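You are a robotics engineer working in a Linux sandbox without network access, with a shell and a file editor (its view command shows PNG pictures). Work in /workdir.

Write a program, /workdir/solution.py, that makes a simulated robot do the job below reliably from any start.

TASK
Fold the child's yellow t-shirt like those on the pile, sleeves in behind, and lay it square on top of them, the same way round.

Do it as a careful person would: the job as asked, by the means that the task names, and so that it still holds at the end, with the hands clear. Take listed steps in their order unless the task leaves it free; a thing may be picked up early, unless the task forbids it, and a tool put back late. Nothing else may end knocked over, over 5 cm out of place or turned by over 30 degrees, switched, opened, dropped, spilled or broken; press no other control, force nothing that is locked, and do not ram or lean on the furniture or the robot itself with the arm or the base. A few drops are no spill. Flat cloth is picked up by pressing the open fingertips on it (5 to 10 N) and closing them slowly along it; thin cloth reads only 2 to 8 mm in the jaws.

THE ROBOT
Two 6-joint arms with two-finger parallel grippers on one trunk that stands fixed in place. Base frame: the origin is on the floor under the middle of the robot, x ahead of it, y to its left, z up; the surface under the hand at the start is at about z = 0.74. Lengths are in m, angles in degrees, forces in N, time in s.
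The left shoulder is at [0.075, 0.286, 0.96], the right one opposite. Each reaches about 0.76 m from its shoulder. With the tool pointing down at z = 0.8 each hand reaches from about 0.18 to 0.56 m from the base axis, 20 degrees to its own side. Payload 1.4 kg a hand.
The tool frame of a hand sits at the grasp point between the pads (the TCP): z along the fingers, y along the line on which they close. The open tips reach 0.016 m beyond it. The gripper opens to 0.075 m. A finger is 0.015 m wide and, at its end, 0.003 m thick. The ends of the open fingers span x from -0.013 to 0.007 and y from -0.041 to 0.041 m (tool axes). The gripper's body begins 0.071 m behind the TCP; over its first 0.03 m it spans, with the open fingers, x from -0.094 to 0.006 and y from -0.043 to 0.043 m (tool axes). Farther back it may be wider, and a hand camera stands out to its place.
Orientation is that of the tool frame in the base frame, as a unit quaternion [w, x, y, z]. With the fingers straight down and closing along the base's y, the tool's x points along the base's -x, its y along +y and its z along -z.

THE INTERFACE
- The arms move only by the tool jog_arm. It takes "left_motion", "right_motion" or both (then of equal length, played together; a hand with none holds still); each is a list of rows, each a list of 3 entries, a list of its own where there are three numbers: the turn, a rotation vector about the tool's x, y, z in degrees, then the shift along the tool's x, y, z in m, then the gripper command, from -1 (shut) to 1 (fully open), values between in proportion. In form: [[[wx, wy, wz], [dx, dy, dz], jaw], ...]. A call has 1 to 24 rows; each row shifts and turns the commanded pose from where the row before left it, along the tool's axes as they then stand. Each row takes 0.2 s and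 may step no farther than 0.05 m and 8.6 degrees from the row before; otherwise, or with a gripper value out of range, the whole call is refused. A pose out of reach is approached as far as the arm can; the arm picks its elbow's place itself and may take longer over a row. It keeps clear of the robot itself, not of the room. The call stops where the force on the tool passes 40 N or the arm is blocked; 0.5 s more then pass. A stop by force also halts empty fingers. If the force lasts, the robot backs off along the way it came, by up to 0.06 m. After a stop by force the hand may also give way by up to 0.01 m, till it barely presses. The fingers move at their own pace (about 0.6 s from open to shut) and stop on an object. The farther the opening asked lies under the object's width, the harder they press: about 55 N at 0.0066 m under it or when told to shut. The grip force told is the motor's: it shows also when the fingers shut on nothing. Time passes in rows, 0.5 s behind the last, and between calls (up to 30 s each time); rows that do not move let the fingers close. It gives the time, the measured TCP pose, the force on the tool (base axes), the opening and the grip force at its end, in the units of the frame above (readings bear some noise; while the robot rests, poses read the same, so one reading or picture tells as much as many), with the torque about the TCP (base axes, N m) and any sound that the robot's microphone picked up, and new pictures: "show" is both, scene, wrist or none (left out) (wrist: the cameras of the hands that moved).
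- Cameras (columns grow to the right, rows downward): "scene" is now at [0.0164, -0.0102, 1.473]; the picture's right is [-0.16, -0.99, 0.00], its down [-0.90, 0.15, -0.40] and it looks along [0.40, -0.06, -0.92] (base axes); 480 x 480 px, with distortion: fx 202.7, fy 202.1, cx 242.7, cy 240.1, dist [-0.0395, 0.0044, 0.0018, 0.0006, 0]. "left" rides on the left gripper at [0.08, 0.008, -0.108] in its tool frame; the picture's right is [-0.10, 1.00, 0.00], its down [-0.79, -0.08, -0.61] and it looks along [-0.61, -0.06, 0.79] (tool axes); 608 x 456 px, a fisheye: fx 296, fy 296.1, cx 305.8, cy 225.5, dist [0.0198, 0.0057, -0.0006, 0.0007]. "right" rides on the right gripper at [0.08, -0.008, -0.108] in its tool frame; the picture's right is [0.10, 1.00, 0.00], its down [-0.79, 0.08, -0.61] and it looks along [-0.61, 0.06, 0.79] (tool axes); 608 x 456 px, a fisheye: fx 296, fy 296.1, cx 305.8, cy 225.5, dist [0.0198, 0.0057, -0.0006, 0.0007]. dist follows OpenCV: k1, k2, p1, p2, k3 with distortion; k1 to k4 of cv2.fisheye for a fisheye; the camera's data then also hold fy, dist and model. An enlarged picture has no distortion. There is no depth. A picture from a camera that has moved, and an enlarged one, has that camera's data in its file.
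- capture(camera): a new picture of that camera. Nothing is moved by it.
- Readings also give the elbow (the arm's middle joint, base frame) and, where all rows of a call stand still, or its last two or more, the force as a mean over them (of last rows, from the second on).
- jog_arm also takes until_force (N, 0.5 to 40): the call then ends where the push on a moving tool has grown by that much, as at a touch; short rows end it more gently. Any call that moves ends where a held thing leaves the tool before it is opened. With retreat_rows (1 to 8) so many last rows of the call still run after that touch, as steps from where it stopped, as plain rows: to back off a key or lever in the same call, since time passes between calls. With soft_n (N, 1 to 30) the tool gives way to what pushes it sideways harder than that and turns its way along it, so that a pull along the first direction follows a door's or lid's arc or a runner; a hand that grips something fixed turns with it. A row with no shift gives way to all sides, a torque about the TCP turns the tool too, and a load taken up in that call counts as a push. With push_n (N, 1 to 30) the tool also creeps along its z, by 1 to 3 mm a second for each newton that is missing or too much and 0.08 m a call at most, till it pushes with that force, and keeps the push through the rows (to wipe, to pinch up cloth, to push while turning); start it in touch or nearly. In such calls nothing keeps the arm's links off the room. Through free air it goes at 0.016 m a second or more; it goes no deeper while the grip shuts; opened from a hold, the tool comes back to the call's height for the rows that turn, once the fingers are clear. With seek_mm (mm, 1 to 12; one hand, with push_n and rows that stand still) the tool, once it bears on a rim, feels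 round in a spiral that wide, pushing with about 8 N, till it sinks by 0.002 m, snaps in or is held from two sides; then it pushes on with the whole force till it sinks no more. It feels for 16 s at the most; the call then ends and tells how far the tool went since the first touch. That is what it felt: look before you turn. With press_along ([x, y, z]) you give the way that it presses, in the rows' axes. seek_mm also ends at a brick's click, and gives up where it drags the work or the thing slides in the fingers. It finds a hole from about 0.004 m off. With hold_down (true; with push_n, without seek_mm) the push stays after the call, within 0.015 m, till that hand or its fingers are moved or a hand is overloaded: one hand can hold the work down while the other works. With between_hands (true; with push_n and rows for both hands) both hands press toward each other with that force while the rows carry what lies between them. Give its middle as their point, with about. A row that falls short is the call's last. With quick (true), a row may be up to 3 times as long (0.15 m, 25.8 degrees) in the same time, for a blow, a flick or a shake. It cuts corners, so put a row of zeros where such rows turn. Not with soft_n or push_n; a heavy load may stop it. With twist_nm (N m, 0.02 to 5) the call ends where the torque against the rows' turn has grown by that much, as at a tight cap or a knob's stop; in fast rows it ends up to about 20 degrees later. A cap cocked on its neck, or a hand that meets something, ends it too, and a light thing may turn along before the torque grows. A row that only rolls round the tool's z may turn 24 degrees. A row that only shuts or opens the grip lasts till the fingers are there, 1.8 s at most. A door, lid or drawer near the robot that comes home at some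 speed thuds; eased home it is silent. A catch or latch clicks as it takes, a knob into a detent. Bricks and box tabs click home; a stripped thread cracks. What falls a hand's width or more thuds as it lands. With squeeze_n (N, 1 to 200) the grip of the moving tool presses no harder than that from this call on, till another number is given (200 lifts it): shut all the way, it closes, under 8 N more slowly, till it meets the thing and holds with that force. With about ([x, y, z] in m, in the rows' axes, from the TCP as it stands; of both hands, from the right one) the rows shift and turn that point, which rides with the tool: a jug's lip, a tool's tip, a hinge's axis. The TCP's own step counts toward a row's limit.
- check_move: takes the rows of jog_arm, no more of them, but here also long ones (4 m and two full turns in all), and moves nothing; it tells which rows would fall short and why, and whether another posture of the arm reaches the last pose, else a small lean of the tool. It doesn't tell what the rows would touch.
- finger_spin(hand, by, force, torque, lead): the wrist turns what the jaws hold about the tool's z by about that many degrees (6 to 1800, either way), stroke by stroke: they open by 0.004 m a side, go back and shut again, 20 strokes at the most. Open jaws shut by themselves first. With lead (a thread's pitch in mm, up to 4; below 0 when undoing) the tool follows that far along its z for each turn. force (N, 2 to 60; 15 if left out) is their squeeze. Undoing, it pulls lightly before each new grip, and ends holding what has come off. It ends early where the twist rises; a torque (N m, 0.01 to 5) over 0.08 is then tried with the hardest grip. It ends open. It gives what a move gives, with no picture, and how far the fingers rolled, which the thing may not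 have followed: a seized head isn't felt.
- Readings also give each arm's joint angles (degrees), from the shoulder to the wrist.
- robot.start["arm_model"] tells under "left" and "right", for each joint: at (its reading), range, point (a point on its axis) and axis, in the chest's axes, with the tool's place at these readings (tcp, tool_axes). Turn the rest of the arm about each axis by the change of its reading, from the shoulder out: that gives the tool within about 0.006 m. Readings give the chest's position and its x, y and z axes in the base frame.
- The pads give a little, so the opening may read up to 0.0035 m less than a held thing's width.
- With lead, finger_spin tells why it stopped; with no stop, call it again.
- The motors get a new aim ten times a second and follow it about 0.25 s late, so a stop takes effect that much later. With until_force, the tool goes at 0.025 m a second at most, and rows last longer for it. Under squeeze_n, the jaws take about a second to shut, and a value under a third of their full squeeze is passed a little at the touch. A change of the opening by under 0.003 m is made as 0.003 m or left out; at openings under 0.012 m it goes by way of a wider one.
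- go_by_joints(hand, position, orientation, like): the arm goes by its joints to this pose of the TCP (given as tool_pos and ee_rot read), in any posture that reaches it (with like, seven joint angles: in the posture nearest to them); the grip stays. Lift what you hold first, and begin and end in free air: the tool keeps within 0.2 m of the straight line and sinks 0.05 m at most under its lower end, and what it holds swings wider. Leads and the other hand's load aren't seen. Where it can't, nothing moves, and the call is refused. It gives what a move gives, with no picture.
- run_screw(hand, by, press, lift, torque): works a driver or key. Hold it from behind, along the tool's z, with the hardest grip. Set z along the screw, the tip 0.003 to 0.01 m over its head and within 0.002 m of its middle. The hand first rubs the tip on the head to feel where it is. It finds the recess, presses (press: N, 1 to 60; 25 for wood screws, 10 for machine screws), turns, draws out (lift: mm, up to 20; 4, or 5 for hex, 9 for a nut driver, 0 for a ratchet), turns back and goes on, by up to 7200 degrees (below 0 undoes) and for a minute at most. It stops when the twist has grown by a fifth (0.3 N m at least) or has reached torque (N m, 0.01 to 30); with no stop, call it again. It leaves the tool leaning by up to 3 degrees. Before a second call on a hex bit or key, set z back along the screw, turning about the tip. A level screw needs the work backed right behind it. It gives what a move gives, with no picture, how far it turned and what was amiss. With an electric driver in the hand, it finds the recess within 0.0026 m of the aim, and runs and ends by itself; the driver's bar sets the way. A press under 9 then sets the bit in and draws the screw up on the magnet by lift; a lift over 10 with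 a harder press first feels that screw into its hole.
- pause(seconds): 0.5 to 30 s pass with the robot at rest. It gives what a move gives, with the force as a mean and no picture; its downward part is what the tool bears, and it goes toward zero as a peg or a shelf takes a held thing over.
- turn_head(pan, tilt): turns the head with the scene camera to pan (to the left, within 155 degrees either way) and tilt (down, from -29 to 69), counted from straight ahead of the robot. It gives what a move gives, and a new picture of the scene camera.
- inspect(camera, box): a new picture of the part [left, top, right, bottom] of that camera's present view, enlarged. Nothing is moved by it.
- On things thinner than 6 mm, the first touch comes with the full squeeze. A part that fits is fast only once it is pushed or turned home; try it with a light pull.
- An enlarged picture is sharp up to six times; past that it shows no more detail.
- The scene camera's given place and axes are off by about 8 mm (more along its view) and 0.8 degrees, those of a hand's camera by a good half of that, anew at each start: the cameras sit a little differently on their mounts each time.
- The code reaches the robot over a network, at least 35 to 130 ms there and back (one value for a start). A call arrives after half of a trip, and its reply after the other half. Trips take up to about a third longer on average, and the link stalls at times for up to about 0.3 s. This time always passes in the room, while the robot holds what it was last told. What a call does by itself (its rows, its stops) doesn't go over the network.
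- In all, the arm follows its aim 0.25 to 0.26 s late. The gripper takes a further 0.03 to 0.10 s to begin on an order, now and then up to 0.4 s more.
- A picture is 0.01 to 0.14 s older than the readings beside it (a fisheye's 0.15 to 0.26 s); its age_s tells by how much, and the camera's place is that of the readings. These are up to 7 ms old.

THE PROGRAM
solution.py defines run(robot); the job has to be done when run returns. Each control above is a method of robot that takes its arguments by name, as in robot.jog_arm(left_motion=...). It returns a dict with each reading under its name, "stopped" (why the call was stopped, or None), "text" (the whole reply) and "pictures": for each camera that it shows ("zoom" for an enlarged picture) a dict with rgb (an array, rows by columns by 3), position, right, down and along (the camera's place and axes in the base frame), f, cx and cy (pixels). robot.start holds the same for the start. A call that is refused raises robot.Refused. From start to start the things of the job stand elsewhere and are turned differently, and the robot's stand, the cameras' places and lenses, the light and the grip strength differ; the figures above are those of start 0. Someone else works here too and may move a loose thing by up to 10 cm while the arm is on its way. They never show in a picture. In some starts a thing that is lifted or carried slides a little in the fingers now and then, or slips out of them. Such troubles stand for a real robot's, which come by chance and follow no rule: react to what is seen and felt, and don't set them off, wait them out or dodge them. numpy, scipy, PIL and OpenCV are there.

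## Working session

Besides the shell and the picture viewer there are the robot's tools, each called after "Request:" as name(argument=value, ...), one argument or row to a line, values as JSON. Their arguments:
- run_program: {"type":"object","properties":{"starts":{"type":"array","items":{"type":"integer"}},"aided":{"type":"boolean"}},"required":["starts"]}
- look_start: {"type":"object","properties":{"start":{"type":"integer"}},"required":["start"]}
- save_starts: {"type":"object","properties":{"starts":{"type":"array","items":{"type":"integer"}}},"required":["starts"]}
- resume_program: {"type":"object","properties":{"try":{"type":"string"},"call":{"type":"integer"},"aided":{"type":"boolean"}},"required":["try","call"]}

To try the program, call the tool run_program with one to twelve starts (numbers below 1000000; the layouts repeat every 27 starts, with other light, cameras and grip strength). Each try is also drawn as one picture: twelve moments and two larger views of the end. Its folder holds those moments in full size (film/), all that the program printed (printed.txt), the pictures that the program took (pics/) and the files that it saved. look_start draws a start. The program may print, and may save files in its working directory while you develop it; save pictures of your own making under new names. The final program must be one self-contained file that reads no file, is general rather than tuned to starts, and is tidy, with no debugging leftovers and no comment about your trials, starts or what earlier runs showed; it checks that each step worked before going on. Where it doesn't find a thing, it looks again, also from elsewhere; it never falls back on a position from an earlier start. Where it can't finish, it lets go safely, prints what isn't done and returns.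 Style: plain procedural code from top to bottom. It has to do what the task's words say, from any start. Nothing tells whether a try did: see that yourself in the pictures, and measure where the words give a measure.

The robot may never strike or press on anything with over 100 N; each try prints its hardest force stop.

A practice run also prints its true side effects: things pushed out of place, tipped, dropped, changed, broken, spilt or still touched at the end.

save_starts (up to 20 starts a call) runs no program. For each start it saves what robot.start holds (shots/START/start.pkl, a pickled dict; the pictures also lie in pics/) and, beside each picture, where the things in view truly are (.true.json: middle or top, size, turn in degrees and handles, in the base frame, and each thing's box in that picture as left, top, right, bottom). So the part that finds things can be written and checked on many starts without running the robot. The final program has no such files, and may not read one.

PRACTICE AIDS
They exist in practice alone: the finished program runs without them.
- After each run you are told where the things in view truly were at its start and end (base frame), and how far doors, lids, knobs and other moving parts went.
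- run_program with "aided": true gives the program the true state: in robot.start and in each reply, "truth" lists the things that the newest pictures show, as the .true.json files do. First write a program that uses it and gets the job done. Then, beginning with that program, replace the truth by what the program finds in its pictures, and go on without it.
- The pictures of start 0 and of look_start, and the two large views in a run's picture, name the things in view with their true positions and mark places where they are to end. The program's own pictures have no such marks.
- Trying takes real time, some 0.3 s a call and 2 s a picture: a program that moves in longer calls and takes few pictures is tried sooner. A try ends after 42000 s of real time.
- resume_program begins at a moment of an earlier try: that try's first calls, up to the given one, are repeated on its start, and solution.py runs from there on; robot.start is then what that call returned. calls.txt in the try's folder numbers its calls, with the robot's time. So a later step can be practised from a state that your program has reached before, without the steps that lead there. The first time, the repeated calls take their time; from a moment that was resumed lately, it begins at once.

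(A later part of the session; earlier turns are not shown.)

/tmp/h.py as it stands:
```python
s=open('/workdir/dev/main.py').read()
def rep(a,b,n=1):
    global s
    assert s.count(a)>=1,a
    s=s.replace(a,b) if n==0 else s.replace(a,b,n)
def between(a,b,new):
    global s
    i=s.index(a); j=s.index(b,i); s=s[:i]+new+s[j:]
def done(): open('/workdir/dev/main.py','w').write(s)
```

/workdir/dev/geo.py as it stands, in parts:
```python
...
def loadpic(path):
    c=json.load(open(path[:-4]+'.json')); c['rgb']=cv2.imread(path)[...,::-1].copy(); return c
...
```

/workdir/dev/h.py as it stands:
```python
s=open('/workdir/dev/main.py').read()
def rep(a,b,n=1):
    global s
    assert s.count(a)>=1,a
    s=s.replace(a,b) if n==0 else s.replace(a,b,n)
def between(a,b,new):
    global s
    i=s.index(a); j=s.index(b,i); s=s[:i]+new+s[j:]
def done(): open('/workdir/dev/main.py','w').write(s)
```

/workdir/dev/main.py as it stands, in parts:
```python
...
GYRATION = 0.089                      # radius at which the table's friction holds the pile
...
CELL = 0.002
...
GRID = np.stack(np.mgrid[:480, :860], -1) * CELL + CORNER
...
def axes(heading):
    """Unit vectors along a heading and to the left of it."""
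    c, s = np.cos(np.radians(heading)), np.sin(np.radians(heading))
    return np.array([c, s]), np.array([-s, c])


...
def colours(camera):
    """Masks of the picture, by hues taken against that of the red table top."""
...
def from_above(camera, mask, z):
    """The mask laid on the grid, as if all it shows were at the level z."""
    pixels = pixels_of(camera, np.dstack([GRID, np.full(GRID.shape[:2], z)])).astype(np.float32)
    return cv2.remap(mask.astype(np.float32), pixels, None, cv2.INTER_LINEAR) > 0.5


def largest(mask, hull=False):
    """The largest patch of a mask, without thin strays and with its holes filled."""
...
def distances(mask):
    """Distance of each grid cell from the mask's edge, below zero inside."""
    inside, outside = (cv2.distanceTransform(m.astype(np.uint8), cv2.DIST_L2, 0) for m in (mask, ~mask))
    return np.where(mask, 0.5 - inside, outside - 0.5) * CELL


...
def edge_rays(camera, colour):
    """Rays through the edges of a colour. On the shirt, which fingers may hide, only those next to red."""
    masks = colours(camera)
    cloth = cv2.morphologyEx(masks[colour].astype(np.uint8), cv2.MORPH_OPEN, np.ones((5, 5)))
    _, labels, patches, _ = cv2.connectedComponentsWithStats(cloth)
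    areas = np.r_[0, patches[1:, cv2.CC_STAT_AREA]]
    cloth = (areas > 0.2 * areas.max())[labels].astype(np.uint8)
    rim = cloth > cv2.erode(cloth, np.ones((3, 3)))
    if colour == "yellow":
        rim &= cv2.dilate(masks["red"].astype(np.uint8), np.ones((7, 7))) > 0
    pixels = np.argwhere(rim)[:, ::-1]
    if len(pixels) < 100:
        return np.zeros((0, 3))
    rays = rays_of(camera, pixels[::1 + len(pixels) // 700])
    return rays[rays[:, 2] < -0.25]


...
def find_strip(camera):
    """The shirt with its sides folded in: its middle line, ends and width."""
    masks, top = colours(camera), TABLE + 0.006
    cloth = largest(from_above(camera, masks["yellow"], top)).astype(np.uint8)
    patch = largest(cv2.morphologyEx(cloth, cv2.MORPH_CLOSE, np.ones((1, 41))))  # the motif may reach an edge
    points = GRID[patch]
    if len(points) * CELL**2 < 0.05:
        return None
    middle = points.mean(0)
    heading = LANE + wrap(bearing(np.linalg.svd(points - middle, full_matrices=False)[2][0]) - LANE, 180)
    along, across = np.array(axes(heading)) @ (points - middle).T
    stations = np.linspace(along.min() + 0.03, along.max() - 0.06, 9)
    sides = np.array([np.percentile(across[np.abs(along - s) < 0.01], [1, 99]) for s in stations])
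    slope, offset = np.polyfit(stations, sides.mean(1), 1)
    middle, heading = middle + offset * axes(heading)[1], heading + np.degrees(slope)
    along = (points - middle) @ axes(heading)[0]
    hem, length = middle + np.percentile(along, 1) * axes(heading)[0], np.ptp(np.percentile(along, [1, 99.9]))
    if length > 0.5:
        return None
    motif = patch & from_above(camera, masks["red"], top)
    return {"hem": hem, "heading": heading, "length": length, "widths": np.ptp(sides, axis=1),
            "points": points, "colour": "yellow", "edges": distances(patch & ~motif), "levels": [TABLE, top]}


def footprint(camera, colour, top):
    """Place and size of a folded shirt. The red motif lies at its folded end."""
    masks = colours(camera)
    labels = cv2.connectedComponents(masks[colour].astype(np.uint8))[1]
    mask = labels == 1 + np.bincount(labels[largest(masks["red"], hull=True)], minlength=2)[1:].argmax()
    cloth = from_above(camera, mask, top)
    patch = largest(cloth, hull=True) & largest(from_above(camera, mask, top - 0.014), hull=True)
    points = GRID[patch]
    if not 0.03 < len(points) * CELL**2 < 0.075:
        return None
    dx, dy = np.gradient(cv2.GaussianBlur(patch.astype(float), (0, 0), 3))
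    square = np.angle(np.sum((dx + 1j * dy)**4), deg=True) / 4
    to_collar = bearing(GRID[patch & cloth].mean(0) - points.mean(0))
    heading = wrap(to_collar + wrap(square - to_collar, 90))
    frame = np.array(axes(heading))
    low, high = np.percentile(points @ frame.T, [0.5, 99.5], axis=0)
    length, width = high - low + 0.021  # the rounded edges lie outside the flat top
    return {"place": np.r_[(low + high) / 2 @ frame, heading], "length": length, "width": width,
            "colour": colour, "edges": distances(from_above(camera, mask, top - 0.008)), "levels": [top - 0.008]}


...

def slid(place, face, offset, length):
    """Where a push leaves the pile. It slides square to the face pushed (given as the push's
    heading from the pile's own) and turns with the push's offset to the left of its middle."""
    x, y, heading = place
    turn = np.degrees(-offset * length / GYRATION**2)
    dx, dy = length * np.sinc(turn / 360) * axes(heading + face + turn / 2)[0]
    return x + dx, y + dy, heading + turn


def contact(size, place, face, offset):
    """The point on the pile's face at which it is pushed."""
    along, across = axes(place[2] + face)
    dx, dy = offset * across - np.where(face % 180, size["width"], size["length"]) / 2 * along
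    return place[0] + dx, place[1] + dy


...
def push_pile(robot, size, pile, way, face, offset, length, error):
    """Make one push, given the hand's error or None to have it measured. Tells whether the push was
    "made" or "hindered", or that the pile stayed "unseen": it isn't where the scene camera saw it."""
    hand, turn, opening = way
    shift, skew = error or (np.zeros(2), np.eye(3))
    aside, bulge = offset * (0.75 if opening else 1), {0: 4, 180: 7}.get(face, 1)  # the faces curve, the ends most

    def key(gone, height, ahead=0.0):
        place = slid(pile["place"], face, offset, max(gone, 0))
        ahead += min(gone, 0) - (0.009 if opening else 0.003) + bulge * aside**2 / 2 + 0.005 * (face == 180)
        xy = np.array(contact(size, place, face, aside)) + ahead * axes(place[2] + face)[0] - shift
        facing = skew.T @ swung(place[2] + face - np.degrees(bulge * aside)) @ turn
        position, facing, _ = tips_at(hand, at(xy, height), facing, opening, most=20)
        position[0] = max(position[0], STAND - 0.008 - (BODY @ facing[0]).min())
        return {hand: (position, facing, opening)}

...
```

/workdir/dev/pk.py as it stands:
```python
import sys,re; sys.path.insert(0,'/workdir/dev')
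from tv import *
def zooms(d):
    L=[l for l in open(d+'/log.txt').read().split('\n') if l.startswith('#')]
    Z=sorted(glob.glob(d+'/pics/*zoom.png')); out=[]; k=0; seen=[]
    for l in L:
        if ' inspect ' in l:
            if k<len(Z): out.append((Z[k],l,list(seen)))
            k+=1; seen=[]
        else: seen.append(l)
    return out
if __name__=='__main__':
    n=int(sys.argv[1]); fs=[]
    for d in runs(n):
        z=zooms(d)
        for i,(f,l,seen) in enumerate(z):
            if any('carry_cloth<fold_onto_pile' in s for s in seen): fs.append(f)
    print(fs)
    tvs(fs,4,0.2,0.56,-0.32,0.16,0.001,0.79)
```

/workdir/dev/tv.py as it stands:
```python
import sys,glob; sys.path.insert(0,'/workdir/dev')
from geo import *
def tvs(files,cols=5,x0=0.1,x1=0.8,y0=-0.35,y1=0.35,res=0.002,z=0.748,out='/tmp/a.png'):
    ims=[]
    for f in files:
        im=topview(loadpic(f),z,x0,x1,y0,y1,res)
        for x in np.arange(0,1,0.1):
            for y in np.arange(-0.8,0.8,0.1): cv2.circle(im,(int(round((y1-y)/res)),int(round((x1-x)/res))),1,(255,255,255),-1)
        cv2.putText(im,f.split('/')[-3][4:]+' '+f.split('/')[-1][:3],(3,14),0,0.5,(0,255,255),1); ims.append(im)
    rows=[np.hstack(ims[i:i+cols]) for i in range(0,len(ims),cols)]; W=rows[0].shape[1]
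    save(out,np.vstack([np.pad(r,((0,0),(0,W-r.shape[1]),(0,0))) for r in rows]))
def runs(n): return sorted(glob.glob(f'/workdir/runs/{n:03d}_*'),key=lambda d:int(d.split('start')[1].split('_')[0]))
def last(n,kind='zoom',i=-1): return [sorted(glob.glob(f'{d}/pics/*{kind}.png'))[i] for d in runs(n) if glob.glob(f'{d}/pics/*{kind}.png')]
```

```bash
cd /workdir; cat > /tmp/ed.py <<'E'
exec(open('/workdir/dev/h.py').read())
between('''def slid(place, face, offset, length):''','''def contact(''','''def curvature(face):
    """Of the pile's outline, per metre. A face is given as the heading of a push on it, from the pile's own."""
    return np.select([face == 0, face == 180], [4, 7], 1)


def slid(place, face, offset, length, veer=0.75):
    """Where a push leaves the pile. It slides square to the face pushed, veering with
    its curve, and turns with the push's offset to the left of its middle."""
    x, y, heading = place
    turn = np.degrees(-offset * length / GYRATION**2)
    course = heading + face + turn / 2 - np.degrees(veer * offset * curvature(face))
    dx, dy = length * np.sinc(turn / 360) * axes(course)[0]
    return x + dx, y + dy, heading + turn


''')
rep('''offset * (0.75 if opening else 1), {0: 4, 180: 7}.get(face, 1)  # the faces curve, the ends most''','''offset * (0.75 if opening else 1), curvature(face)''')
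rep('''place = slid(pile["place"], face, offset, max(gone, 0))''','''place = slid(pile["place"], face, offset, max(gone, 0), veer=0)''')
between('''    masks = colours(camera)
    labels = cv2.connectedComponents(masks[colour]''','''    points = GRID[patch]
    if not 0.03''','''    masks = colours(camera)
    labels, table = cv2.connectedComponents(masks[colour].astype(np.uint8))[1], largest(masks["red"], hull=True)
    mask = labels == 1 + np.bincount(labels[table], minlength=2)[1:].argmax()

    def cloth_at(z):  # without the table's wooden rim, which is narrow
        seen = from_above(camera, mask, z)
        broad = cv2.morphologyEx(seen.astype(np.uint8), cv2.MORPH_OPEN, np.ones((21, 21))) > 0
        return seen & (broad | from_above(camera, table, z))

    cloth = cloth_at(top)
    patch = largest(cloth, hull=True) & largest(cloth_at(top - 0.014), hull=True)
''')
rep('''    if not 0.03 < len(points) * CELL**2 < 0.075:
        return None
    dx''','''    if len(points) * CELL**2 < 0.03:
        return None
    dx''')
rep('''    return {"place": np.r_[(low + high)''','''    if length > 0.3 or width > 0.27:
        return None
    return {"place": np.r_[(low + high)''')
rep('''distances(from_above(camera, mask, top - 0.008))''','''distances(cloth_at(top - 0.008))''')
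done()
E
cp dev/main.py dev/main_041.py; python3 /tmp/ed.py; cat > /tmp/t.py <<'E'
import sys; sys.path.insert(0,'/workdir/dev')
from pk import *
import main as M, main_041 as O
np.set_printoptions(precision=3,suppress=True)
D=[]
for n in (39,41):
  for d in runs(n):
    z=zooms(d); ks=[i for i,(f,l,seen) in enumerate(z) if any('carry_cloth<fold_onto_pile' in s for s in seen)]; k=ks[0] if ks else 999
    for i,(f,l,s) in enumerate(z):
        if 'look_at_pile' not in l or (i<k and i%3): continue
        c=loadpic(f); fn='find_loaded_pile' if i>=k else 'find_pile'; a,b=getattr(O,fn)(c),getattr(M,fn)(c)
        g=lambda p:p and np.r_[p['place'],p['length'],p['width']]
        if a is None or b is None or np.abs((g(a)-g(b))/[.002,.002,1,.004,.004]).max()>1: print(d[-12:],f[-12:],g(a),g(b))
        D.append(1)
print(len(D))
E
python3 /tmp/t.py
```

```text
039_start421 152_zoom.png None [ 0.366 -0.269 65.135  0.248  0.212]
039_start421 154_zoom.png [ 0.359 -0.277 71.579  0.264  0.239] [ 0.371 -0.271 70.158  0.246  0.218]
039_start421 156_zoom.png None [ 0.355 -0.261 63.769  0.253  0.246]
039_start421 158_zoom.png None [ 0.367 -0.266 69.641  0.244  0.226]
041_start421 174_zoom.png None [ 0.345 -0.247 60.711  0.263  0.227]
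041_start421 176_zoom.png [ 0.338 -0.254 65.623  0.275  0.248] [ 0.347 -0.248 60.201  0.256  0.231]
041_start421 178_zoom.png None [ 0.34  -0.243 60.459  0.268  0.247]
041_start421 180_zoom.png None [ 0.342 -0.245 60.634  0.264  0.238]
041_start421 207_zoom.png None [ 0.356 -0.2   49.688  0.263  0.23 ]
041_start421 209_zoom.png None [ 0.359 -0.203 49.399  0.26   0.232]
041_start421 211_zoom.png None [ 0.361 -0.196 47.715  0.26   0.236]
041_start421 213_zoom.png [ 0.338 -0.212  8.213  0.325  0.28 ] [ 0.356 -0.197 47.681  0.262  0.236]
041_start421 228_zoom.png None [ 0.358 -0.329 33.497  0.268  0.255]
041_start421 230_zoom.png [  0.31   -0.291 -41.271   0.392   0.265] [ 0.369 -0.332 33.511  0.25   0.242]
041_start421 232_zoom.png None [ 0.364 -0.327 35.221  0.265  0.252]
041_start421 234_zoom.png [  0.306  -0.275 -45.081   0.41    0.259] [ 0.362 -0.329 34.134  0.262  0.246]
169
```

```bash
cd /workdir; wc -l dev/main.py; cat dev/main.py
```

```text
969 dev/main.py
"""Fold the yellow t-shirt like those on the pile and lay it on top of them.

1. The shirt is lifted along one side-fold line and laid down crosswise with a
   reversal, which puts both sleeves behind and leaves a strip, face up.
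2. The pile stands beyond the left arm's reach, so it is slid in line with the
   strip, its collar end just below the strip's hem.
3. The strip is taken at its middle and drawn low over its own hem onto the
   pile, which halves it with the collar on top.
4. The pile is slid back to where it stood.

Headings are in degrees from the base's x; a garment's heading runs from its hem
to its collar. A place on the table is a pair (xy, heading).
"""
import cv2
import numpy as np
from scipy.ndimage import gaussian_filter, map_coordinates
from scipy.optimize import least_squares
from scipy.spatial.transform import Rotation

HANDS = ("left", "right")
SIDE = {"left": 1, "right": -1}
UP = np.array([0.0, 0.0, 1.0])
TIP = np.array([-0.003, 0.0, 0.016])  # middle of the fingertips, tool frame
EYE = np.array([0.08, 0.0, -0.108])   # the hand's camera, tool frame
BODY = np.array([[x, y, -0.071] for x in (-0.094, 0.006) for y in (-0.043, 0.043)])
FULL = 0.075                          # widest opening
TABLE = 0.742                         # height of cloth lying flat
PILE_TOP = 0.782
STAND = 0.2                           # a low hand keeps ahead of this x, clear of the robot's stand
GYRATION = 0.089                      # radius at which the table's friction holds the pile
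LANE = 85.0                           # heading of the strip
BOTH_LAYERS = 0.0027                  # least opening with front and back in the jaws
EMPTY = 0.0008

# Half of the shirt's pattern: distance from the hem, distance from the middle.
PATTERN = np.array([[0, .1665], [.257, .1665], [.249, .203], [.343, .259], [.408, .150],
                    [.438, .068], [.452, .054], [.440, .035], [.436, 0]])

# Grid on which pictures are laid out as seen from above.
CELL = 0.002
CORNER = np.array([0.05, -0.86])
GRID = np.stack(np.mgrid[:480, :860], -1) * CELL + CORNER

# Places of the pile (x, y, heading) over which its pushes are planned.
PLACES = np.stack(np.mgrid[0.27:0.63:0.006, -0.70:0.0:0.015, -55:135:5], -1)
PLACE_STEP = PLACES[1, 1, 1] - PLACES[0, 0, 0]
SPOTS = GRID[:350:5, :500:5]  # where the fingers may touch it
HOPELESS = 30.0  # a cost, counted in pushes

now = {}  # the latest readings, and the opening last asked of each hand
T = dict(vn=0.094, vf=0.088, uf=0.39, more=-0.030, back=0.222, hrev=0.183, lead=0.03, top=0.36, gap=0.065, inside=0.008, w=0.05,
         h=0.10, h1=0.09, bias=0.02, short=0.042, hend=0.028, level=1.0, push=8, tilt=25, hover=0.007, apart=0.008, rel=0.025, w2=0.05, narrow=0.02,
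         ul=[(10, 16, 0), (4, 10, 0.7)], uu=[(4, 4, 0), (-15, -15, 0.15), (14, 18, 0.5)], lane=0.40, scat=(1, 1.6), half=0.003, guard=12)


class Unfinished(Exception):
    """A step of the job could not be done."""


# ---------------------------------------------------------------- geometry

def axes(heading):
    """Unit vectors along a heading and to the left of it."""
    c, s = np.cos(np.radians(heading)), np.sin(np.radians(heading))
    return np.array([c, s]), np.array([-s, c])


def bearing(vector):
    return np.degrees(np.arctan2(vector[1], vector[0]))


def wrap(angle, period=360):
    return (angle + period / 2) % period - period / 2


def at(xy, z):
    return np.array([xy[0], xy[1], z])


def tipped(tilt, toward):
    """Rotation that leans downward fingers by tilt toward a heading."""
    return Rotation.from_rotvec(-np.radians(tilt) * at(axes(toward)[1], 0)).as_matrix()


def swung(yaw):
    return Rotation.from_euler("z", yaw, degrees=True).as_matrix()


def aim(yaw, tilt=0, toward=None):
    """Fingers down, closing across yaw, then leaned (toward yaw unless told)."""
    return tipped(tilt, yaw if toward is None else toward) @ swung(yaw) @ np.diag([-1.0, 1.0, -1.0])


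def shoulder(hand):
    return np.array([0.06, 0.3 * SIDE[hand], 0.96])


def in_reach(hand, position, turn, most_roll=114):
    """Whether the arm gets to each position with room left in every joint, clear of table and stand."""
    eye, fingers = position + turn @ EYE, turn[:, 2]
    clear = eye[..., 2] > np.where(eye[..., 0] < STAND, 0.876, TABLE + 0.032)
    clear &= position[..., 2] + (BODY @ turn[2]).min() > TABLE + 0.016
    upper, fore, cuff = 0.264, 0.252, 0.074
    x, y, z = np.moveaxis(position + turn @ [-0.044, 0, -0.166] - shoulder(hand), -1, 0)
    r = np.hypot(x, y)
    out, across = np.stack([x / r, y / r, 0 * r], -1), np.stack([-y / r, x / r, 0 * r], -1)
    pitch = np.arctan2(out @ fingers, -fingers[2])
    r, z = r - 0.02 - cuff * np.sin(pitch), z + cuff * np.cos(pitch)
    span = np.clip(np.hypot(r, z), 0.15, 0.503)
    lift = np.arctan2(r, z) - np.arccos((upper**2 + span**2 - fore**2) / (2 * upper * span))
    elbow = np.pi + 0.24 - np.arccos((upper**2 + fore**2 - span**2) / (2 * upper * fore))
    unrolled = -np.cos(pitch)[..., None] * out - np.sin(pitch)[..., None] * UP
    roll = np.arctan2(unrolled @ turn[:, 1], unrolled @ turn[:, 0])
    joints = np.stack([lift, elbow, np.pi - pitch - lift - elbow, np.arcsin(across @ fingers), roll], -1)
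    return clear & (span == np.hypot(r, z)) & np.all(np.abs(np.degrees(joints)) < [112, 171, 84, 84, most_roll], -1)


def reaching(hand, position, turn, opening, toward=None, most=75):
    """The pose, its fingers leaned as little as the arm needs to get there, and as nearly
    toward a heading as that allows. Where no lean helps, the arm will go as far as it can."""
    outward = bearing(position - shoulder(hand))
    aside = 0 if toward is None else wrap(toward - outward)
    for share, limit in ((1, 30), (0.7, 30), (0.4, 30), (0, most))[3 * (toward is None):]:
        for tilt in sorted(range(-20, limit), key=abs):
            leaned = tipped(tilt, outward + share * aside) @ turn
            if in_reach(hand, position, leaned):
                return position, leaned, opening
    return position, turn, opening


def pinching(hand, spots, yaw, tilt):
    """The first of the spots that the hand reaches with both fingertips level, as (xy, yaw, tilt),
    its fingers as nearly as asked. Leaned farther, the camera would touch the table."""
    options = [(swing, lean) for swing in range(-30, 71, 5) for lean in range(-15, 44, 2)]
    options.sort(key=lambda option: 0.7 * abs(option[0]) + abs(option[1] - tilt))
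    for xy in spots:
        for swing, lean in options:
            turn = aim(yaw + swing, lean)
            if in_reach(hand, at(xy, TABLE) - turn @ TIP, turn):
                return xy, yaw + swing, lean
    raise Unfinished(f"the {hand} arm can't reach the cloth at {np.round(spots[0], 2)}")


def tips_at(hand, point, turn, opening, **limits):
    """Like reaching, with the middle of the fingertips at the point."""
    turn = reaching(hand, point - turn @ TIP, turn, opening, **limits)[1]
    return point - turn @ TIP, turn, opening


# ---------------------------------------------------------------- moving

def pose(hand):
    w, x, y, z = now[hand + "_ee_rot"]
    return np.array(now[hand + "_tool_pos"]), Rotation.from_quat([x, y, z, w]).as_matrix()


def jog(robot, rows, **options):
    """Play rows for one or both hands. False if they were stopped or fell short."""
    count = len(next(iter(rows.values())))
    for first in range(0, count, 24):
        part = {hand + "_motion": rows[hand][first:first + 24] for hand in rows}
        now.update(robot.jog_arm(**part, **options))
        for hand in rows:
            now[hand + "_asked"] = (part[hand + "_motion"][-1][2] + 1) * FULL / 2
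        if now["stopped"] or "out of reach" in now["text"]:
            return False
    return True


def row(opening, turn=(0, 0, 0), shift=(0, 0, 0)):
    return [[float(a) for a in turn], [float(a) for a in shift], float(2 * opening / FULL - 1)]


def fingertips(hand):
    position, turn = pose(hand)
    return position + turn @ TIP


def rows_through(keys, step, start=None):
    """Rows that go straight from key to key, each {hand: (position, turn, opening)}."""
    last = {hand: start[hand][:2] if start else pose(hand) for hand in keys[0]}
    rows = {hand: [] for hand in keys[0]}
    for key in keys:
        turns = {hand: Rotation.from_matrix(last[hand][1].T @ key[hand][1]) for hand in rows}
        count = 1 + int(max(max(np.linalg.norm(key[hand][0] - last[hand][0]) / step,
                                np.degrees(turns[hand].magnitude()) / 8) for hand in rows))
        for hand in rows:
            position, turn = last[hand]
            bit = turns[hand].as_rotvec() / count
            for _ in range(count):
                rows[hand].append(row(key[hand][2], np.degrees(bit), turn.T @ (key[hand][0] - position) / count))
                turn = turn @ Rotation.from_rotvec(bit).as_matrix()
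            last[hand] = key[hand][:2]
    return rows


def try_move(robot, *keys, step=0.045, **options):
    """Go through the keys, and on to the next one where a row falls short. True if it arrived."""
    for _ in range(4):
        ran = jog(robot, rows_through(keys, step), **options)
        if now["stopped"]:
            return False
        gaps = [max(np.linalg.norm(pose(hand)[0] - key[hand][0]) for hand in key) for key in keys]
        if ran or gaps[-1] < 0.02:
            return gaps[-1] < 0.05
        keys = keys[min(int(np.argmin(gaps)) + 1, len(keys) - 1):]
    return False


def move(robot, *keys, **options):
    if not try_move(robot, *keys, **options):
        raise Unfinished(f"a move ended short ({now['stopped'] or 'no way there'})")


def set_jaws(robot, hands, opening):
    jog(robot, {hand: [row(opening)] * 2 for hand in hands})


def reach_over(robot, above):
    """From where the hands are parked, by way of a high pose with the wrists unrolled."""
    halfway = {}
    for hand, (position, _, opening) in above.items():
        outward = (position - shoulder(hand))[:2]
        halfway[hand] = reaching(hand, at(position[:2] - 0.4 * outward + [0.1, 0], 0.95), aim(bearing(outward)), opening)
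    move(robot, halfway, above, step=0.049)
    now.update(robot.pause(seconds=0.5))


def stand_aside(robot):
    """Raise both hands and park them out of the scene camera's view of the table."""
    raised, parked = {}, {}
    for hand in HANDS:
        side, opening = SIDE[hand], now[hand + "_asked"]
        parked[hand] = np.array([0.15, 0.60 * side, 1.0]), aim(70 * side), opening
        position = pose(hand)[0]
        if np.linalg.norm(position - parked[hand][0]) > 0.15:
            xy = np.clip(position[:2] + [0, 0.1 * side], [0.3, -0.58], [0.45, 0.58])
            raised[hand] = reaching(hand, at(xy, 0.95), aim(bearing(xy - shoulder(hand)[:2])), opening)
        else:
            raised[hand] = parked[hand]
    if not try_move(robot, raised, parked, step=0.049):
        for hand, (position, turn, _) in parked.items():
            orientation = np.roll(Rotation.from_matrix(turn).as_quat(), 1)
            now.update(robot.go_by_joints(hand=hand, position=position.tolist(), orientation=orientation.tolist()))


# ---------------------------------------------------------------- seeing

def lens(camera):
    matrix = [[camera["f"], 0, camera["cx"]], [0, camera.get("fy", camera["f"]), camera["cy"]], [0, 0, 1]]
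    basis = np.array([camera["right"], camera["down"], camera["along"]])
    return np.array(matrix, float), np.array(camera.get("dist", np.zeros(5)), float), basis


def pixels_of(camera, points):
    """Where points lie in a scene picture, its slight distortion aside."""
    matrix, _, basis = lens(camera)
    seen = (points - camera["position"]) @ basis.T @ matrix.T
    return seen[..., :2] / np.maximum(seen[..., 2:], 1e-6)


def rays_of(camera, pixels):
    matrix, dist, basis = lens(camera)
    undistort = cv2.fisheye.undistortPoints if camera.get("model") == "fisheye" else cv2.undistortPoints
    flat = undistort(pixels.astype(float).reshape(-1, 1, 2), matrix, dist).reshape(-1, 2)
    rays = np.c_[flat, np.ones(len(flat))] @ basis
    return rays / np.linalg.norm(rays, axis=1, keepdims=True)


def meet(origin, rays, z):
    """Where rays meet the level z."""
    return origin[:2] + rays[:, :2] * ((z - origin[2]) / np.minimum(rays[:, 2:], -1e-3))


def colours(camera):
    """Masks of the picture, by hues taken against that of the red table top."""
    level = np.log(cv2.GaussianBlur(camera["rgb"], (0, 0), 0.8) + 4.0)
    green, blue = level[..., 1] - level[..., 0], level[..., 2] - level[..., 1]
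    lit = level.max(-1) > np.log(35)
    table = lit & (green > -1.0) & (green < -0.48) & (blue > -0.36)
    if table.sum() > 2000:
        green, blue = green - np.median(green[table]), blue - np.median(blue[table])
    else:
        green, blue = green + 0.66, blue + 0.2
    yellow = lit & (green > 0.27) & (green < 0.75)
    yellow &= cv2.dilate((yellow & (blue < 0.6 * green - 0.62)).astype(np.uint8), np.ones((3, 3))) > 0  # not wood
    teal = lit & (green > 0.9) & (blue > -0.05)
    either = cv2.morphologyEx((yellow | teal).astype(np.uint8), cv2.MORPH_CLOSE, np.ones((7, 7))) > 0
    return {"yellow": yellow, "teal": teal, "either": either, "red": lit & (green < 0.2) & (blue > -0.25)}


def from_above(camera, mask, z):
    """The mask laid on the grid, as if all it shows were at the level z."""
    pixels = pixels_of(camera, np.dstack([GRID, np.full(GRID.shape[:2], z)])).astype(np.float32)
    return cv2.remap(mask.astype(np.float32), pixels, None, cv2.INTER_LINEAR) > 0.5


def largest(mask, hull=False):
    """The largest patch of a mask, without thin strays and with its holes filled."""
    solid = cv2.morphologyEx(mask.astype(np.uint8), cv2.MORPH_OPEN, np.ones((3, 3)))
    outlines = cv2.findContours(solid, cv2.RETR_EXTERNAL, cv2.CHAIN_APPROX_NONE)[0]
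    patch = np.zeros_like(solid)
    if outlines:
        outline = max(outlines, key=cv2.contourArea)
        cv2.drawContours(patch, [cv2.convexHull(outline) if hull else outline], 0, 1, -1)
    return patch > 0


def distances(mask):
    """Distance of each grid cell from the mask's edge, below zero inside."""
    inside, outside = (cv2.distanceTransform(m.astype(np.uint8), cv2.DIST_L2, 0) for m in (mask, ~mask))
    return np.where(mask, 0.5 - inside, outside - 0.5) * CELL


def distance_at(field, xy):
    return map_coordinates(field, np.moveaxis((xy - CORNER) / CELL, -1, 0), order=1, mode="nearest")


def edge_rays(camera, colour):
    """Rays through the edges of a colour. On the shirt, which fingers may hide, only those next to red."""
    masks = colours(camera)
    cloth = cv2.morphologyEx(masks[colour].astype(np.uint8), cv2.MORPH_OPEN, np.ones((5, 5)))
    _, labels, patches, _ = cv2.connectedComponentsWithStats(cloth)
    areas = np.r_[0, patches[1:, cv2.CC_STAT_AREA]]
    cloth = (areas > 0.2 * areas.max())[labels].astype(np.uint8)
    rim = cloth > cv2.erode(cloth, np.ones((3, 3)))
    if colour == "yellow":
< truncated lines 330-698 >
...sition, tipped(10, LANE - 90) @ turn, 0)})
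            carry_cloth(robot, hold(*stage[-1]), step=0.025)
    # The fingers stroke their pleats outward as they open.
    set_jaws(robot, HANDS, 0.013)
    move(robot, hold(way, low - 0.004, 0.014, 0.016), hold(way, low, 0.022, 0.025), hold(way, low + 0.08, 0.026, 0.025), step=0.02)
    stand_aside(robot)


def packet_offset(robot, pile):
    """How far the worst edge of the folded shirt lies from that of the pile under it."""
    packet = search(robot, find_packet, "folded shirt", pile["place"][:2], 0.3)
    points = (packet["points"] - pile["place"][:2]) @ np.array(axes(pile["place"][2])).T
    edges = np.percentile(points, [0.2, 99.8], axis=0)
    return np.abs(edges - np.outer([-0.5, 0.5], [pile["length"], pile["width"]])).max()


# ---------------------------------------------------------------- the pile

def curvature(face):
    """Of the pile's outline, per metre. A face is given as the heading of a push on it, from the pile's own."""
    return np.select([face == 0, face == 180], [4, 7], 1)


def slid(place, face, offset, length, veer=0.75):
    """Where a push leaves the pile. It slides square to the face pushed, veering with
    its curve, and turns with the push's offset to the left of its middle."""
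    x, y, heading = place
    turn = np.degrees(-offset * length / GYRATION**2)
    course = heading + face + turn / 2 - np.degrees(veer * offset * curvature(face))
    dx, dy = length * np.sinc(turn / 360) * axes(course)[0]
    return x + dx, y + dy, heading + turn


def contact(size, place, face, offset):
    """The point on the pile's face at which it is pushed."""
    along, across = axes(place[2] + face)
    dx, dy = offset * across - np.where(face % 180, size["width"], size["length"]) / 2 * along
    return place[0] + dx, place[1] + dy


def pushers(undercuts):
    """Ways of holding a hand to push along the base's x, as (cost, hand, turn, opening), best first.
    With an undercut only the tips touch the pile, at its lowest shirt. Spread fingers keep its heading."""
    ways = []
    for hand in HANDS:
        for upright, leaned, extra in undercuts:
            ways.append((1 + extra, hand, aim(180, -upright), FULL))
            ways += [(1 + extra + abs(lean) / 150, hand, tipped(lean, 90) @ aim(180, -leaned), 0) for lean in (20, -20, 38, -38)]
    return sorted(ways, key=lambda way: way[0] - 3 * way[3])


def chart_pushers(ways, free):
    """For each of SPOTS and each heading in steps of 10 degrees, a bit for each way
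    of holding a hand that can push from there."""
    chart = np.zeros((*SPOTS.shape[:2], 36), np.int64)
    for i in range(36):
        along = axes(10 * i)[0]
        room = free(SPOTS - 0.04 * along, 0.015, 0.015)
        tips = np.c_[SPOTS[room] - 0.015 * along, np.full(room.sum(), TABLE + 0.006)]
        for bit, (_, hand, turn, _) in enumerate(ways):
            turn = swung(10 * i) @ turn
            position = tips - turn @ TIP
            clear = position[:, 0] + (BODY @ turn[0]).min() - 0.025 * max(along[0], 0) > STAND
            chart[room, i] |= (clear & in_reach(hand, position, turn, 104)).astype(np.int64) << bit
    return chart


def pushes_from(place, size, ways, chart, count):
    """A range of pushes from a place, or from arrays of places. Gives the pushes (way, face, offset,
    length), their costs, and their outcomes (how sure, and the cell of PLACES where they end)."""
    face, share, length = np.meshgrid([0, 90, 180, 270], np.linspace(-1, 1, count),
                                      np.r_[0, np.linspace(0.11, 0.46, 2 * count)**2], indexing="ij")
    offset = share * (np.where(face % 180, size["length"], size["width"]) / 2 - 0.042)
    after = slid(place, face, offset, length)
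    i, j = (np.clip(np.round((a - low) / (5 * CELL)).astype(int), 0, most - 1)
            for a, low, most in zip(contact(size, after, face, offset * 0.85), CORNER, chart.shape))
    bits = np.bitwise_and.accumulate(chart[i, j, np.round((after[2] + face) / 10).astype(int) % 36], -1)
    way = np.frexp(bits & -bits * (length > 0))[1] - 1  # the best of those that serve all along the push; -1 for none
    cost, spread = np.array([(way[0], way[3]) for way in ways] + [(HOPELESS, 0)], np.float32).T
    doubt = length / np.where(spread[way] > 0, np.where(face % 180, 0.14, 0.08), 0.045)
    cells = [np.clip((a - low) / step, 0, most - 1)
             for a, low, step, most in zip(after, PLACES[0, 0, 0], PLACE_STEP, PLACES.shape)]
    return (way, face, offset, length), cost[way] + 2 * length + doubt**2 / 6, [np.minimum(doubt, 2), *cells]


def plan_pushes(size, ways, chart, room, misfit, noise):
    """The cost still to be expected after a push aimed at each of PLACES, for three grades of doubt."""
    moves = []
    for x, y, heading in np.moveaxis(PLACES, (2, 3), (0, 1)):
        _, cost, cells = pushes_from((x[:, :1, None, None, None], y[:1, :, None, None, None], heading[0, 0]), size, ways, chart, 7)
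        index = np.ravel_multi_index([np.round(c).astype(int) for c in cells], (3, *room.shape))
        moves.append((cost.astype(np.float16), index.astype(np.int32)))
    value = np.minimum(misfit(PLACES), HOPELESS)
    for sweep in range(11):
        value = np.where(room, value, HOPELESS).astype(np.float32)
        expected = np.array([gaussian_filter(value, [0.004, 0.004, 2.3] / PLACE_STEP * scatter * noise, mode="constant", cval=HOPELESS)
                             for scatter in (1, 1.5, 2.8)])
        value = np.minimum(value, np.dstack([(cost + expected.take(index)).min((2, 3, 4)) for cost, index in moves]))
    return expected


def push_pile(robot, size, pile, way, face, offset, length, error):
    """Make one push, given the hand's error or None to have it measured. Tells whether the push was
    "made" or "hindered", or that the pile stayed "unseen": it isn't where the scene camera saw it."""
    hand, turn, opening = way
    shift, skew = error or (np.zeros(2), np.eye(3))
    aside, bulge = offset * (0.75 if opening else 1), curvature(face)

    def key(gone, height, ahead=0.0):
        place = slid(pile["place"], face, offset, max(gone, 0), veer=0)
        ahead += min(gone, 0) - (0.009 if opening else 0.003) + bulge * aside**2 / 2 + 0.005 * (face == 180)
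        xy = np.array(contact(size, place, face, aside)) + ahead * axes(place[2] + face)[0] - shift
        facing = skew.T @ swung(place[2] + face - np.degrees(bulge * aside)) @ turn
        position, facing, _ = tips_at(hand, at(xy, height), facing, opening, most=20)
        position[0] = max(position[0], STAND - 0.008 - (BODY @ facing[0]).min())
        return {hand: (position, facing, opening)}

    try:
        reach_over(robot, key(-0.04, TABLE + 0.11) if error else key(0, TABLE + 0.125, 0.03))
    except Unfinished:
        return "hindered"
    error = error or error_over_pile(robot, hand, pile)
    if not error:
        return "unseen"
    shift, skew = error
    for behind in (0.04, 0.065):
        # The tips feel for the table, twice, since the joints' friction can feign a touch.
        # If they land on the pile, they try farther back.
        made = try_move(robot, key(-behind, TABLE + 0.09), key(-behind, TABLE + 0.02), step=0.03)
        for force in (6, 5)[:2 * made]:
            jog(robot, rows_through([key(-behind, TABLE - 0.02)], 0.004), until_force=force)
        made = made and fingertips(hand)[2] < TABLE + 0.018
        if made or not try_move(robot, key(-behind, TABLE + 0.09)):
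            break
    # They ride just above it, below the second shirt, and higher if they catch. Each stage
    # starts from the measured pose, which takes up the arm's lag.
    height = min(fingertips(hand)[2], TABLE + 0.007) + T['hover']
    stops = [-behind, *np.linspace(-0.015, length - 0.008, 2 + int(length / 0.06)), length]
    for begin, end in zip(stops, stops[1:]):
        keys = [key(gone, height) for gone in np.linspace(begin, end, 3 + int((end - begin) / 0.018))[1:]]
        made = made and (jog(robot, rows_through(keys, 0.03), until_force=T['guard']) or bool(now["stopped"]))
        if now["stopped"] or (begin < -0.02 and now[hand + "_force"][2] > 4):
            height += 0.003
    position, turn = pose(hand)
    back = -0.025 * axes(slid(pile["place"], face, offset, length)[2] + face)[0]
    back[0] = max(back[0], 0.29 - position[0])
    try_move(robot, *[{hand: reaching(hand, position + at(back, up), turn, opening, most=20)} for up in (0.012, 0.11)])
    return "made" if made else "hindered"


def look_at_pile(robot, expected):
    """Where the pile lies, allowing for how askew the yellow shirt lies on it."""
    pile = search(robot, find_loaded_pile if now["loaded"] else find_pile, "pile", expected[:2], 0.3)
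    pile["place"][2] -= now["askew"]
    return pile


def slide_pile(robot, home, pile, misfit, strip=None):
    """Push the pile, looking after each push, till another isn't worth its cost. Gives where it then lies."""
    table = find_table(look(robot))

    def free(xy, from_edge, from_strip):
        return (distance_at(table, xy) < -from_edge) & (not strip or distance_at(strip["edges"], xy) > from_strip)

    ways, noise = (pushers(T['ul']), 1.6) if now["loaded"] else (pushers(T['uu']), 1)
    chart = chart_pushers(ways, free)
    room = np.dstack([free(PLACES[:, :, 0, :2], 0.05, 0.15)] * PLACES.shape[2])
    expected = plan_pushes(home, ways, chart, room, misfit, noise)
    result, slack, twists = None, 0.0, {}  # what pushes lack in length and overdo in turn is learnt as they go
    for _ in range(20):
        pushes, cost, outcomes = pushes_from(pile["place"], home, ways, chart, 15)
        cost = cost + map_coordinates(expected, outcomes, order=1)
        if misfit(pile["place"]) < min(cost.min(), 8) or cost.min() >= HOPELESS:
            break
        way, face, offset, length = (a.flat[cost.argmin()] for a in pushes)
        _, hand, turn, opening = ways[way]
        kind = face, offset > 0, opening
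        # The yellow shirt's soft outline is no gauge for the hand's error.
        error = usual_error(hand) if now["loaded"] or result == "unseen" else None
        now['slack'], now['twist'] = slack, twists.get(kind, 0)
        result = push_pile(robot, home, pile, (hand, swung(-twists.get(kind, 0)) @ turn, opening), face, offset, length + slack, error)
        stand_aside(robot)
        aimed = np.array(slid(pile["place"], face, offset, length * (result != "unseen")))
        pile = look_at_pile(robot, aimed)
        lacking = (aimed - pile["place"])[:2] @ axes(aimed[2] + face)[0]
        home["touched"] = home["touched"] or result != "unseen"
        if not home["touched"]:  # where someone else has put it is where it belongs
            home.update(pile)
        elif result == "made" and abs(lacking) < 0.025:
            slack = np.clip(slack + 0.4 * lacking, -0.008, 0.015)
            if opening:
                twists[kind] = np.clip(twists.get(kind, 0) + 0.6 * (pile["place"][2] - aimed[2]), -12, 12)
        elif result != "unseen" and lacking > length / 2:
            # That hand can't push from here: plan anew without it.
            near = np.linalg.norm(SPOTS - contact(home, pile["place"], face, offset), axis=-1) < 0.04
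            alike = np.abs(wrap(10 * np.arange(36) - pile["place"][2] - face)) < 25
            chart[near[..., None] & alike] &= sum(1 << bit for bit, other in enumerate(ways) if other[1] != hand)
            expected = plan_pushes(home, ways, chart, room, misfit, noise)
    if misfit(pile["place"]) > 20:
        raise Unfinished("the pile doesn't come to its place")
    return pile


def bring_pile(robot, home, strip):
    """Bring the pile into the strip's line, its collar end a little below the hem."""
    along, across = axes(strip["heading"])
    goal = np.r_[strip["hem"] - (T['gap'] + home["length"] / 2) * along, strip["heading"]]

    def misfit(places):
        off = places - goal
        aside = off[..., :2] @ across + np.radians(off[..., 2]) * home["length"] / 2
        return 2 * np.linalg.norm([off[..., :2] @ along / 0.025, aside / 0.011, off[..., 2] / 8], axis=0)**4

    return slide_pile(robot, home, home, misfit, strip)


def return_pile(robot, home, pile):
    """Slide the pile, the yellow shirt on it, back to where it stood, the same way round.
    Gives by how much its outline has grown on the way."""
    def misfit(places):
        return 2 * np.linalg.norm((places - home["place"]) / [0.03, 0.03, 20], axis=-1)**4

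    now["loaded"] = True
    before = look_at_pile(robot, pile["place"])
    now["askew"] = np.clip(before["place"][2] - pile["place"][2], -12, 12)
    before["place"][2] -= now["askew"]
    after = slide_pile(robot, home, before, misfit)
    return max(after["length"] - before["length"], after["width"] - before["width"])


# ---------------------------------------------------------------- the job

def let_go(robot):
    """Lower whatever the hands hold, open them and take them away."""
    holding = [hand for hand in HANDS if now[hand + "_asked"] == 0 and now[hand + "_grip_width"] > EMPTY]
    if holding:
        drop = max(min(fingertips(hand)[2] for hand in holding) - PILE_TOP - 0.03, 0)
        try_move(robot, {hand: (pose(hand)[0] - drop * UP, pose(hand)[1], 0) for hand in holding}, until_force=12)
        set_jaws(robot, holding, 0.03)
    try_move(robot, {hand: (pose(hand)[0] + 0.06 * UP, pose(hand)[1], now[hand + "_asked"]) for hand in HANDS})
    stand_aside(robot)


def run(robot):
    now.update(robot.start, left_asked=FULL, right_asked=FULL, left_errors=[], right_errors=[], loaded=False, askew=0.0)
    left_to_do = "the shirt isn't folded and isn't on the pile"
    try:
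        turn_head(robot, 0, 60)
        stand_aside(robot)
        fold_sleeves(robot)
        strip = look_at_strip(robot)
        if not (0.12 < strip["widths"].min() and strip["widths"].max() < 0.23 and 0.38 < strip["length"] < 0.48):
            raise Unfinished("the sides didn't fold in evenly")

        left_to_do = "the shirt isn't halved and on the pile, and the pile may be out of its place"
        home = search(robot, find_pile, "pile", (0.42, -0.45), 0.36) | {"touched": False}
        pile = bring_pile(robot, home, strip)
        fold_onto_pile(robot, pile)
        offset = packet_offset(robot, pile)
        if offset > 0.08:
            raise Unfinished("the shirt didn't come to lie on the pile")

        left_to_do = "the pile isn't back in its place"
        offset = max(offset, return_pile(robot, home, pile))
        if offset > 0.025:
            print(f"Not done: the shirt is on the pile, but an edge is {100 * offset:.1f} cm off.")
        else:
            print("Done: the shirt is folded and lies square on the pile.")
    except (Unfinished, robot.Refused) as trouble:
        print(f"Not done: {left_to_do} ({trouble}).")
        try:
            let_go(robot)
        except robot.Refused as refusal:
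            print(f"The hands could not be taken away ({refusal}).")
```

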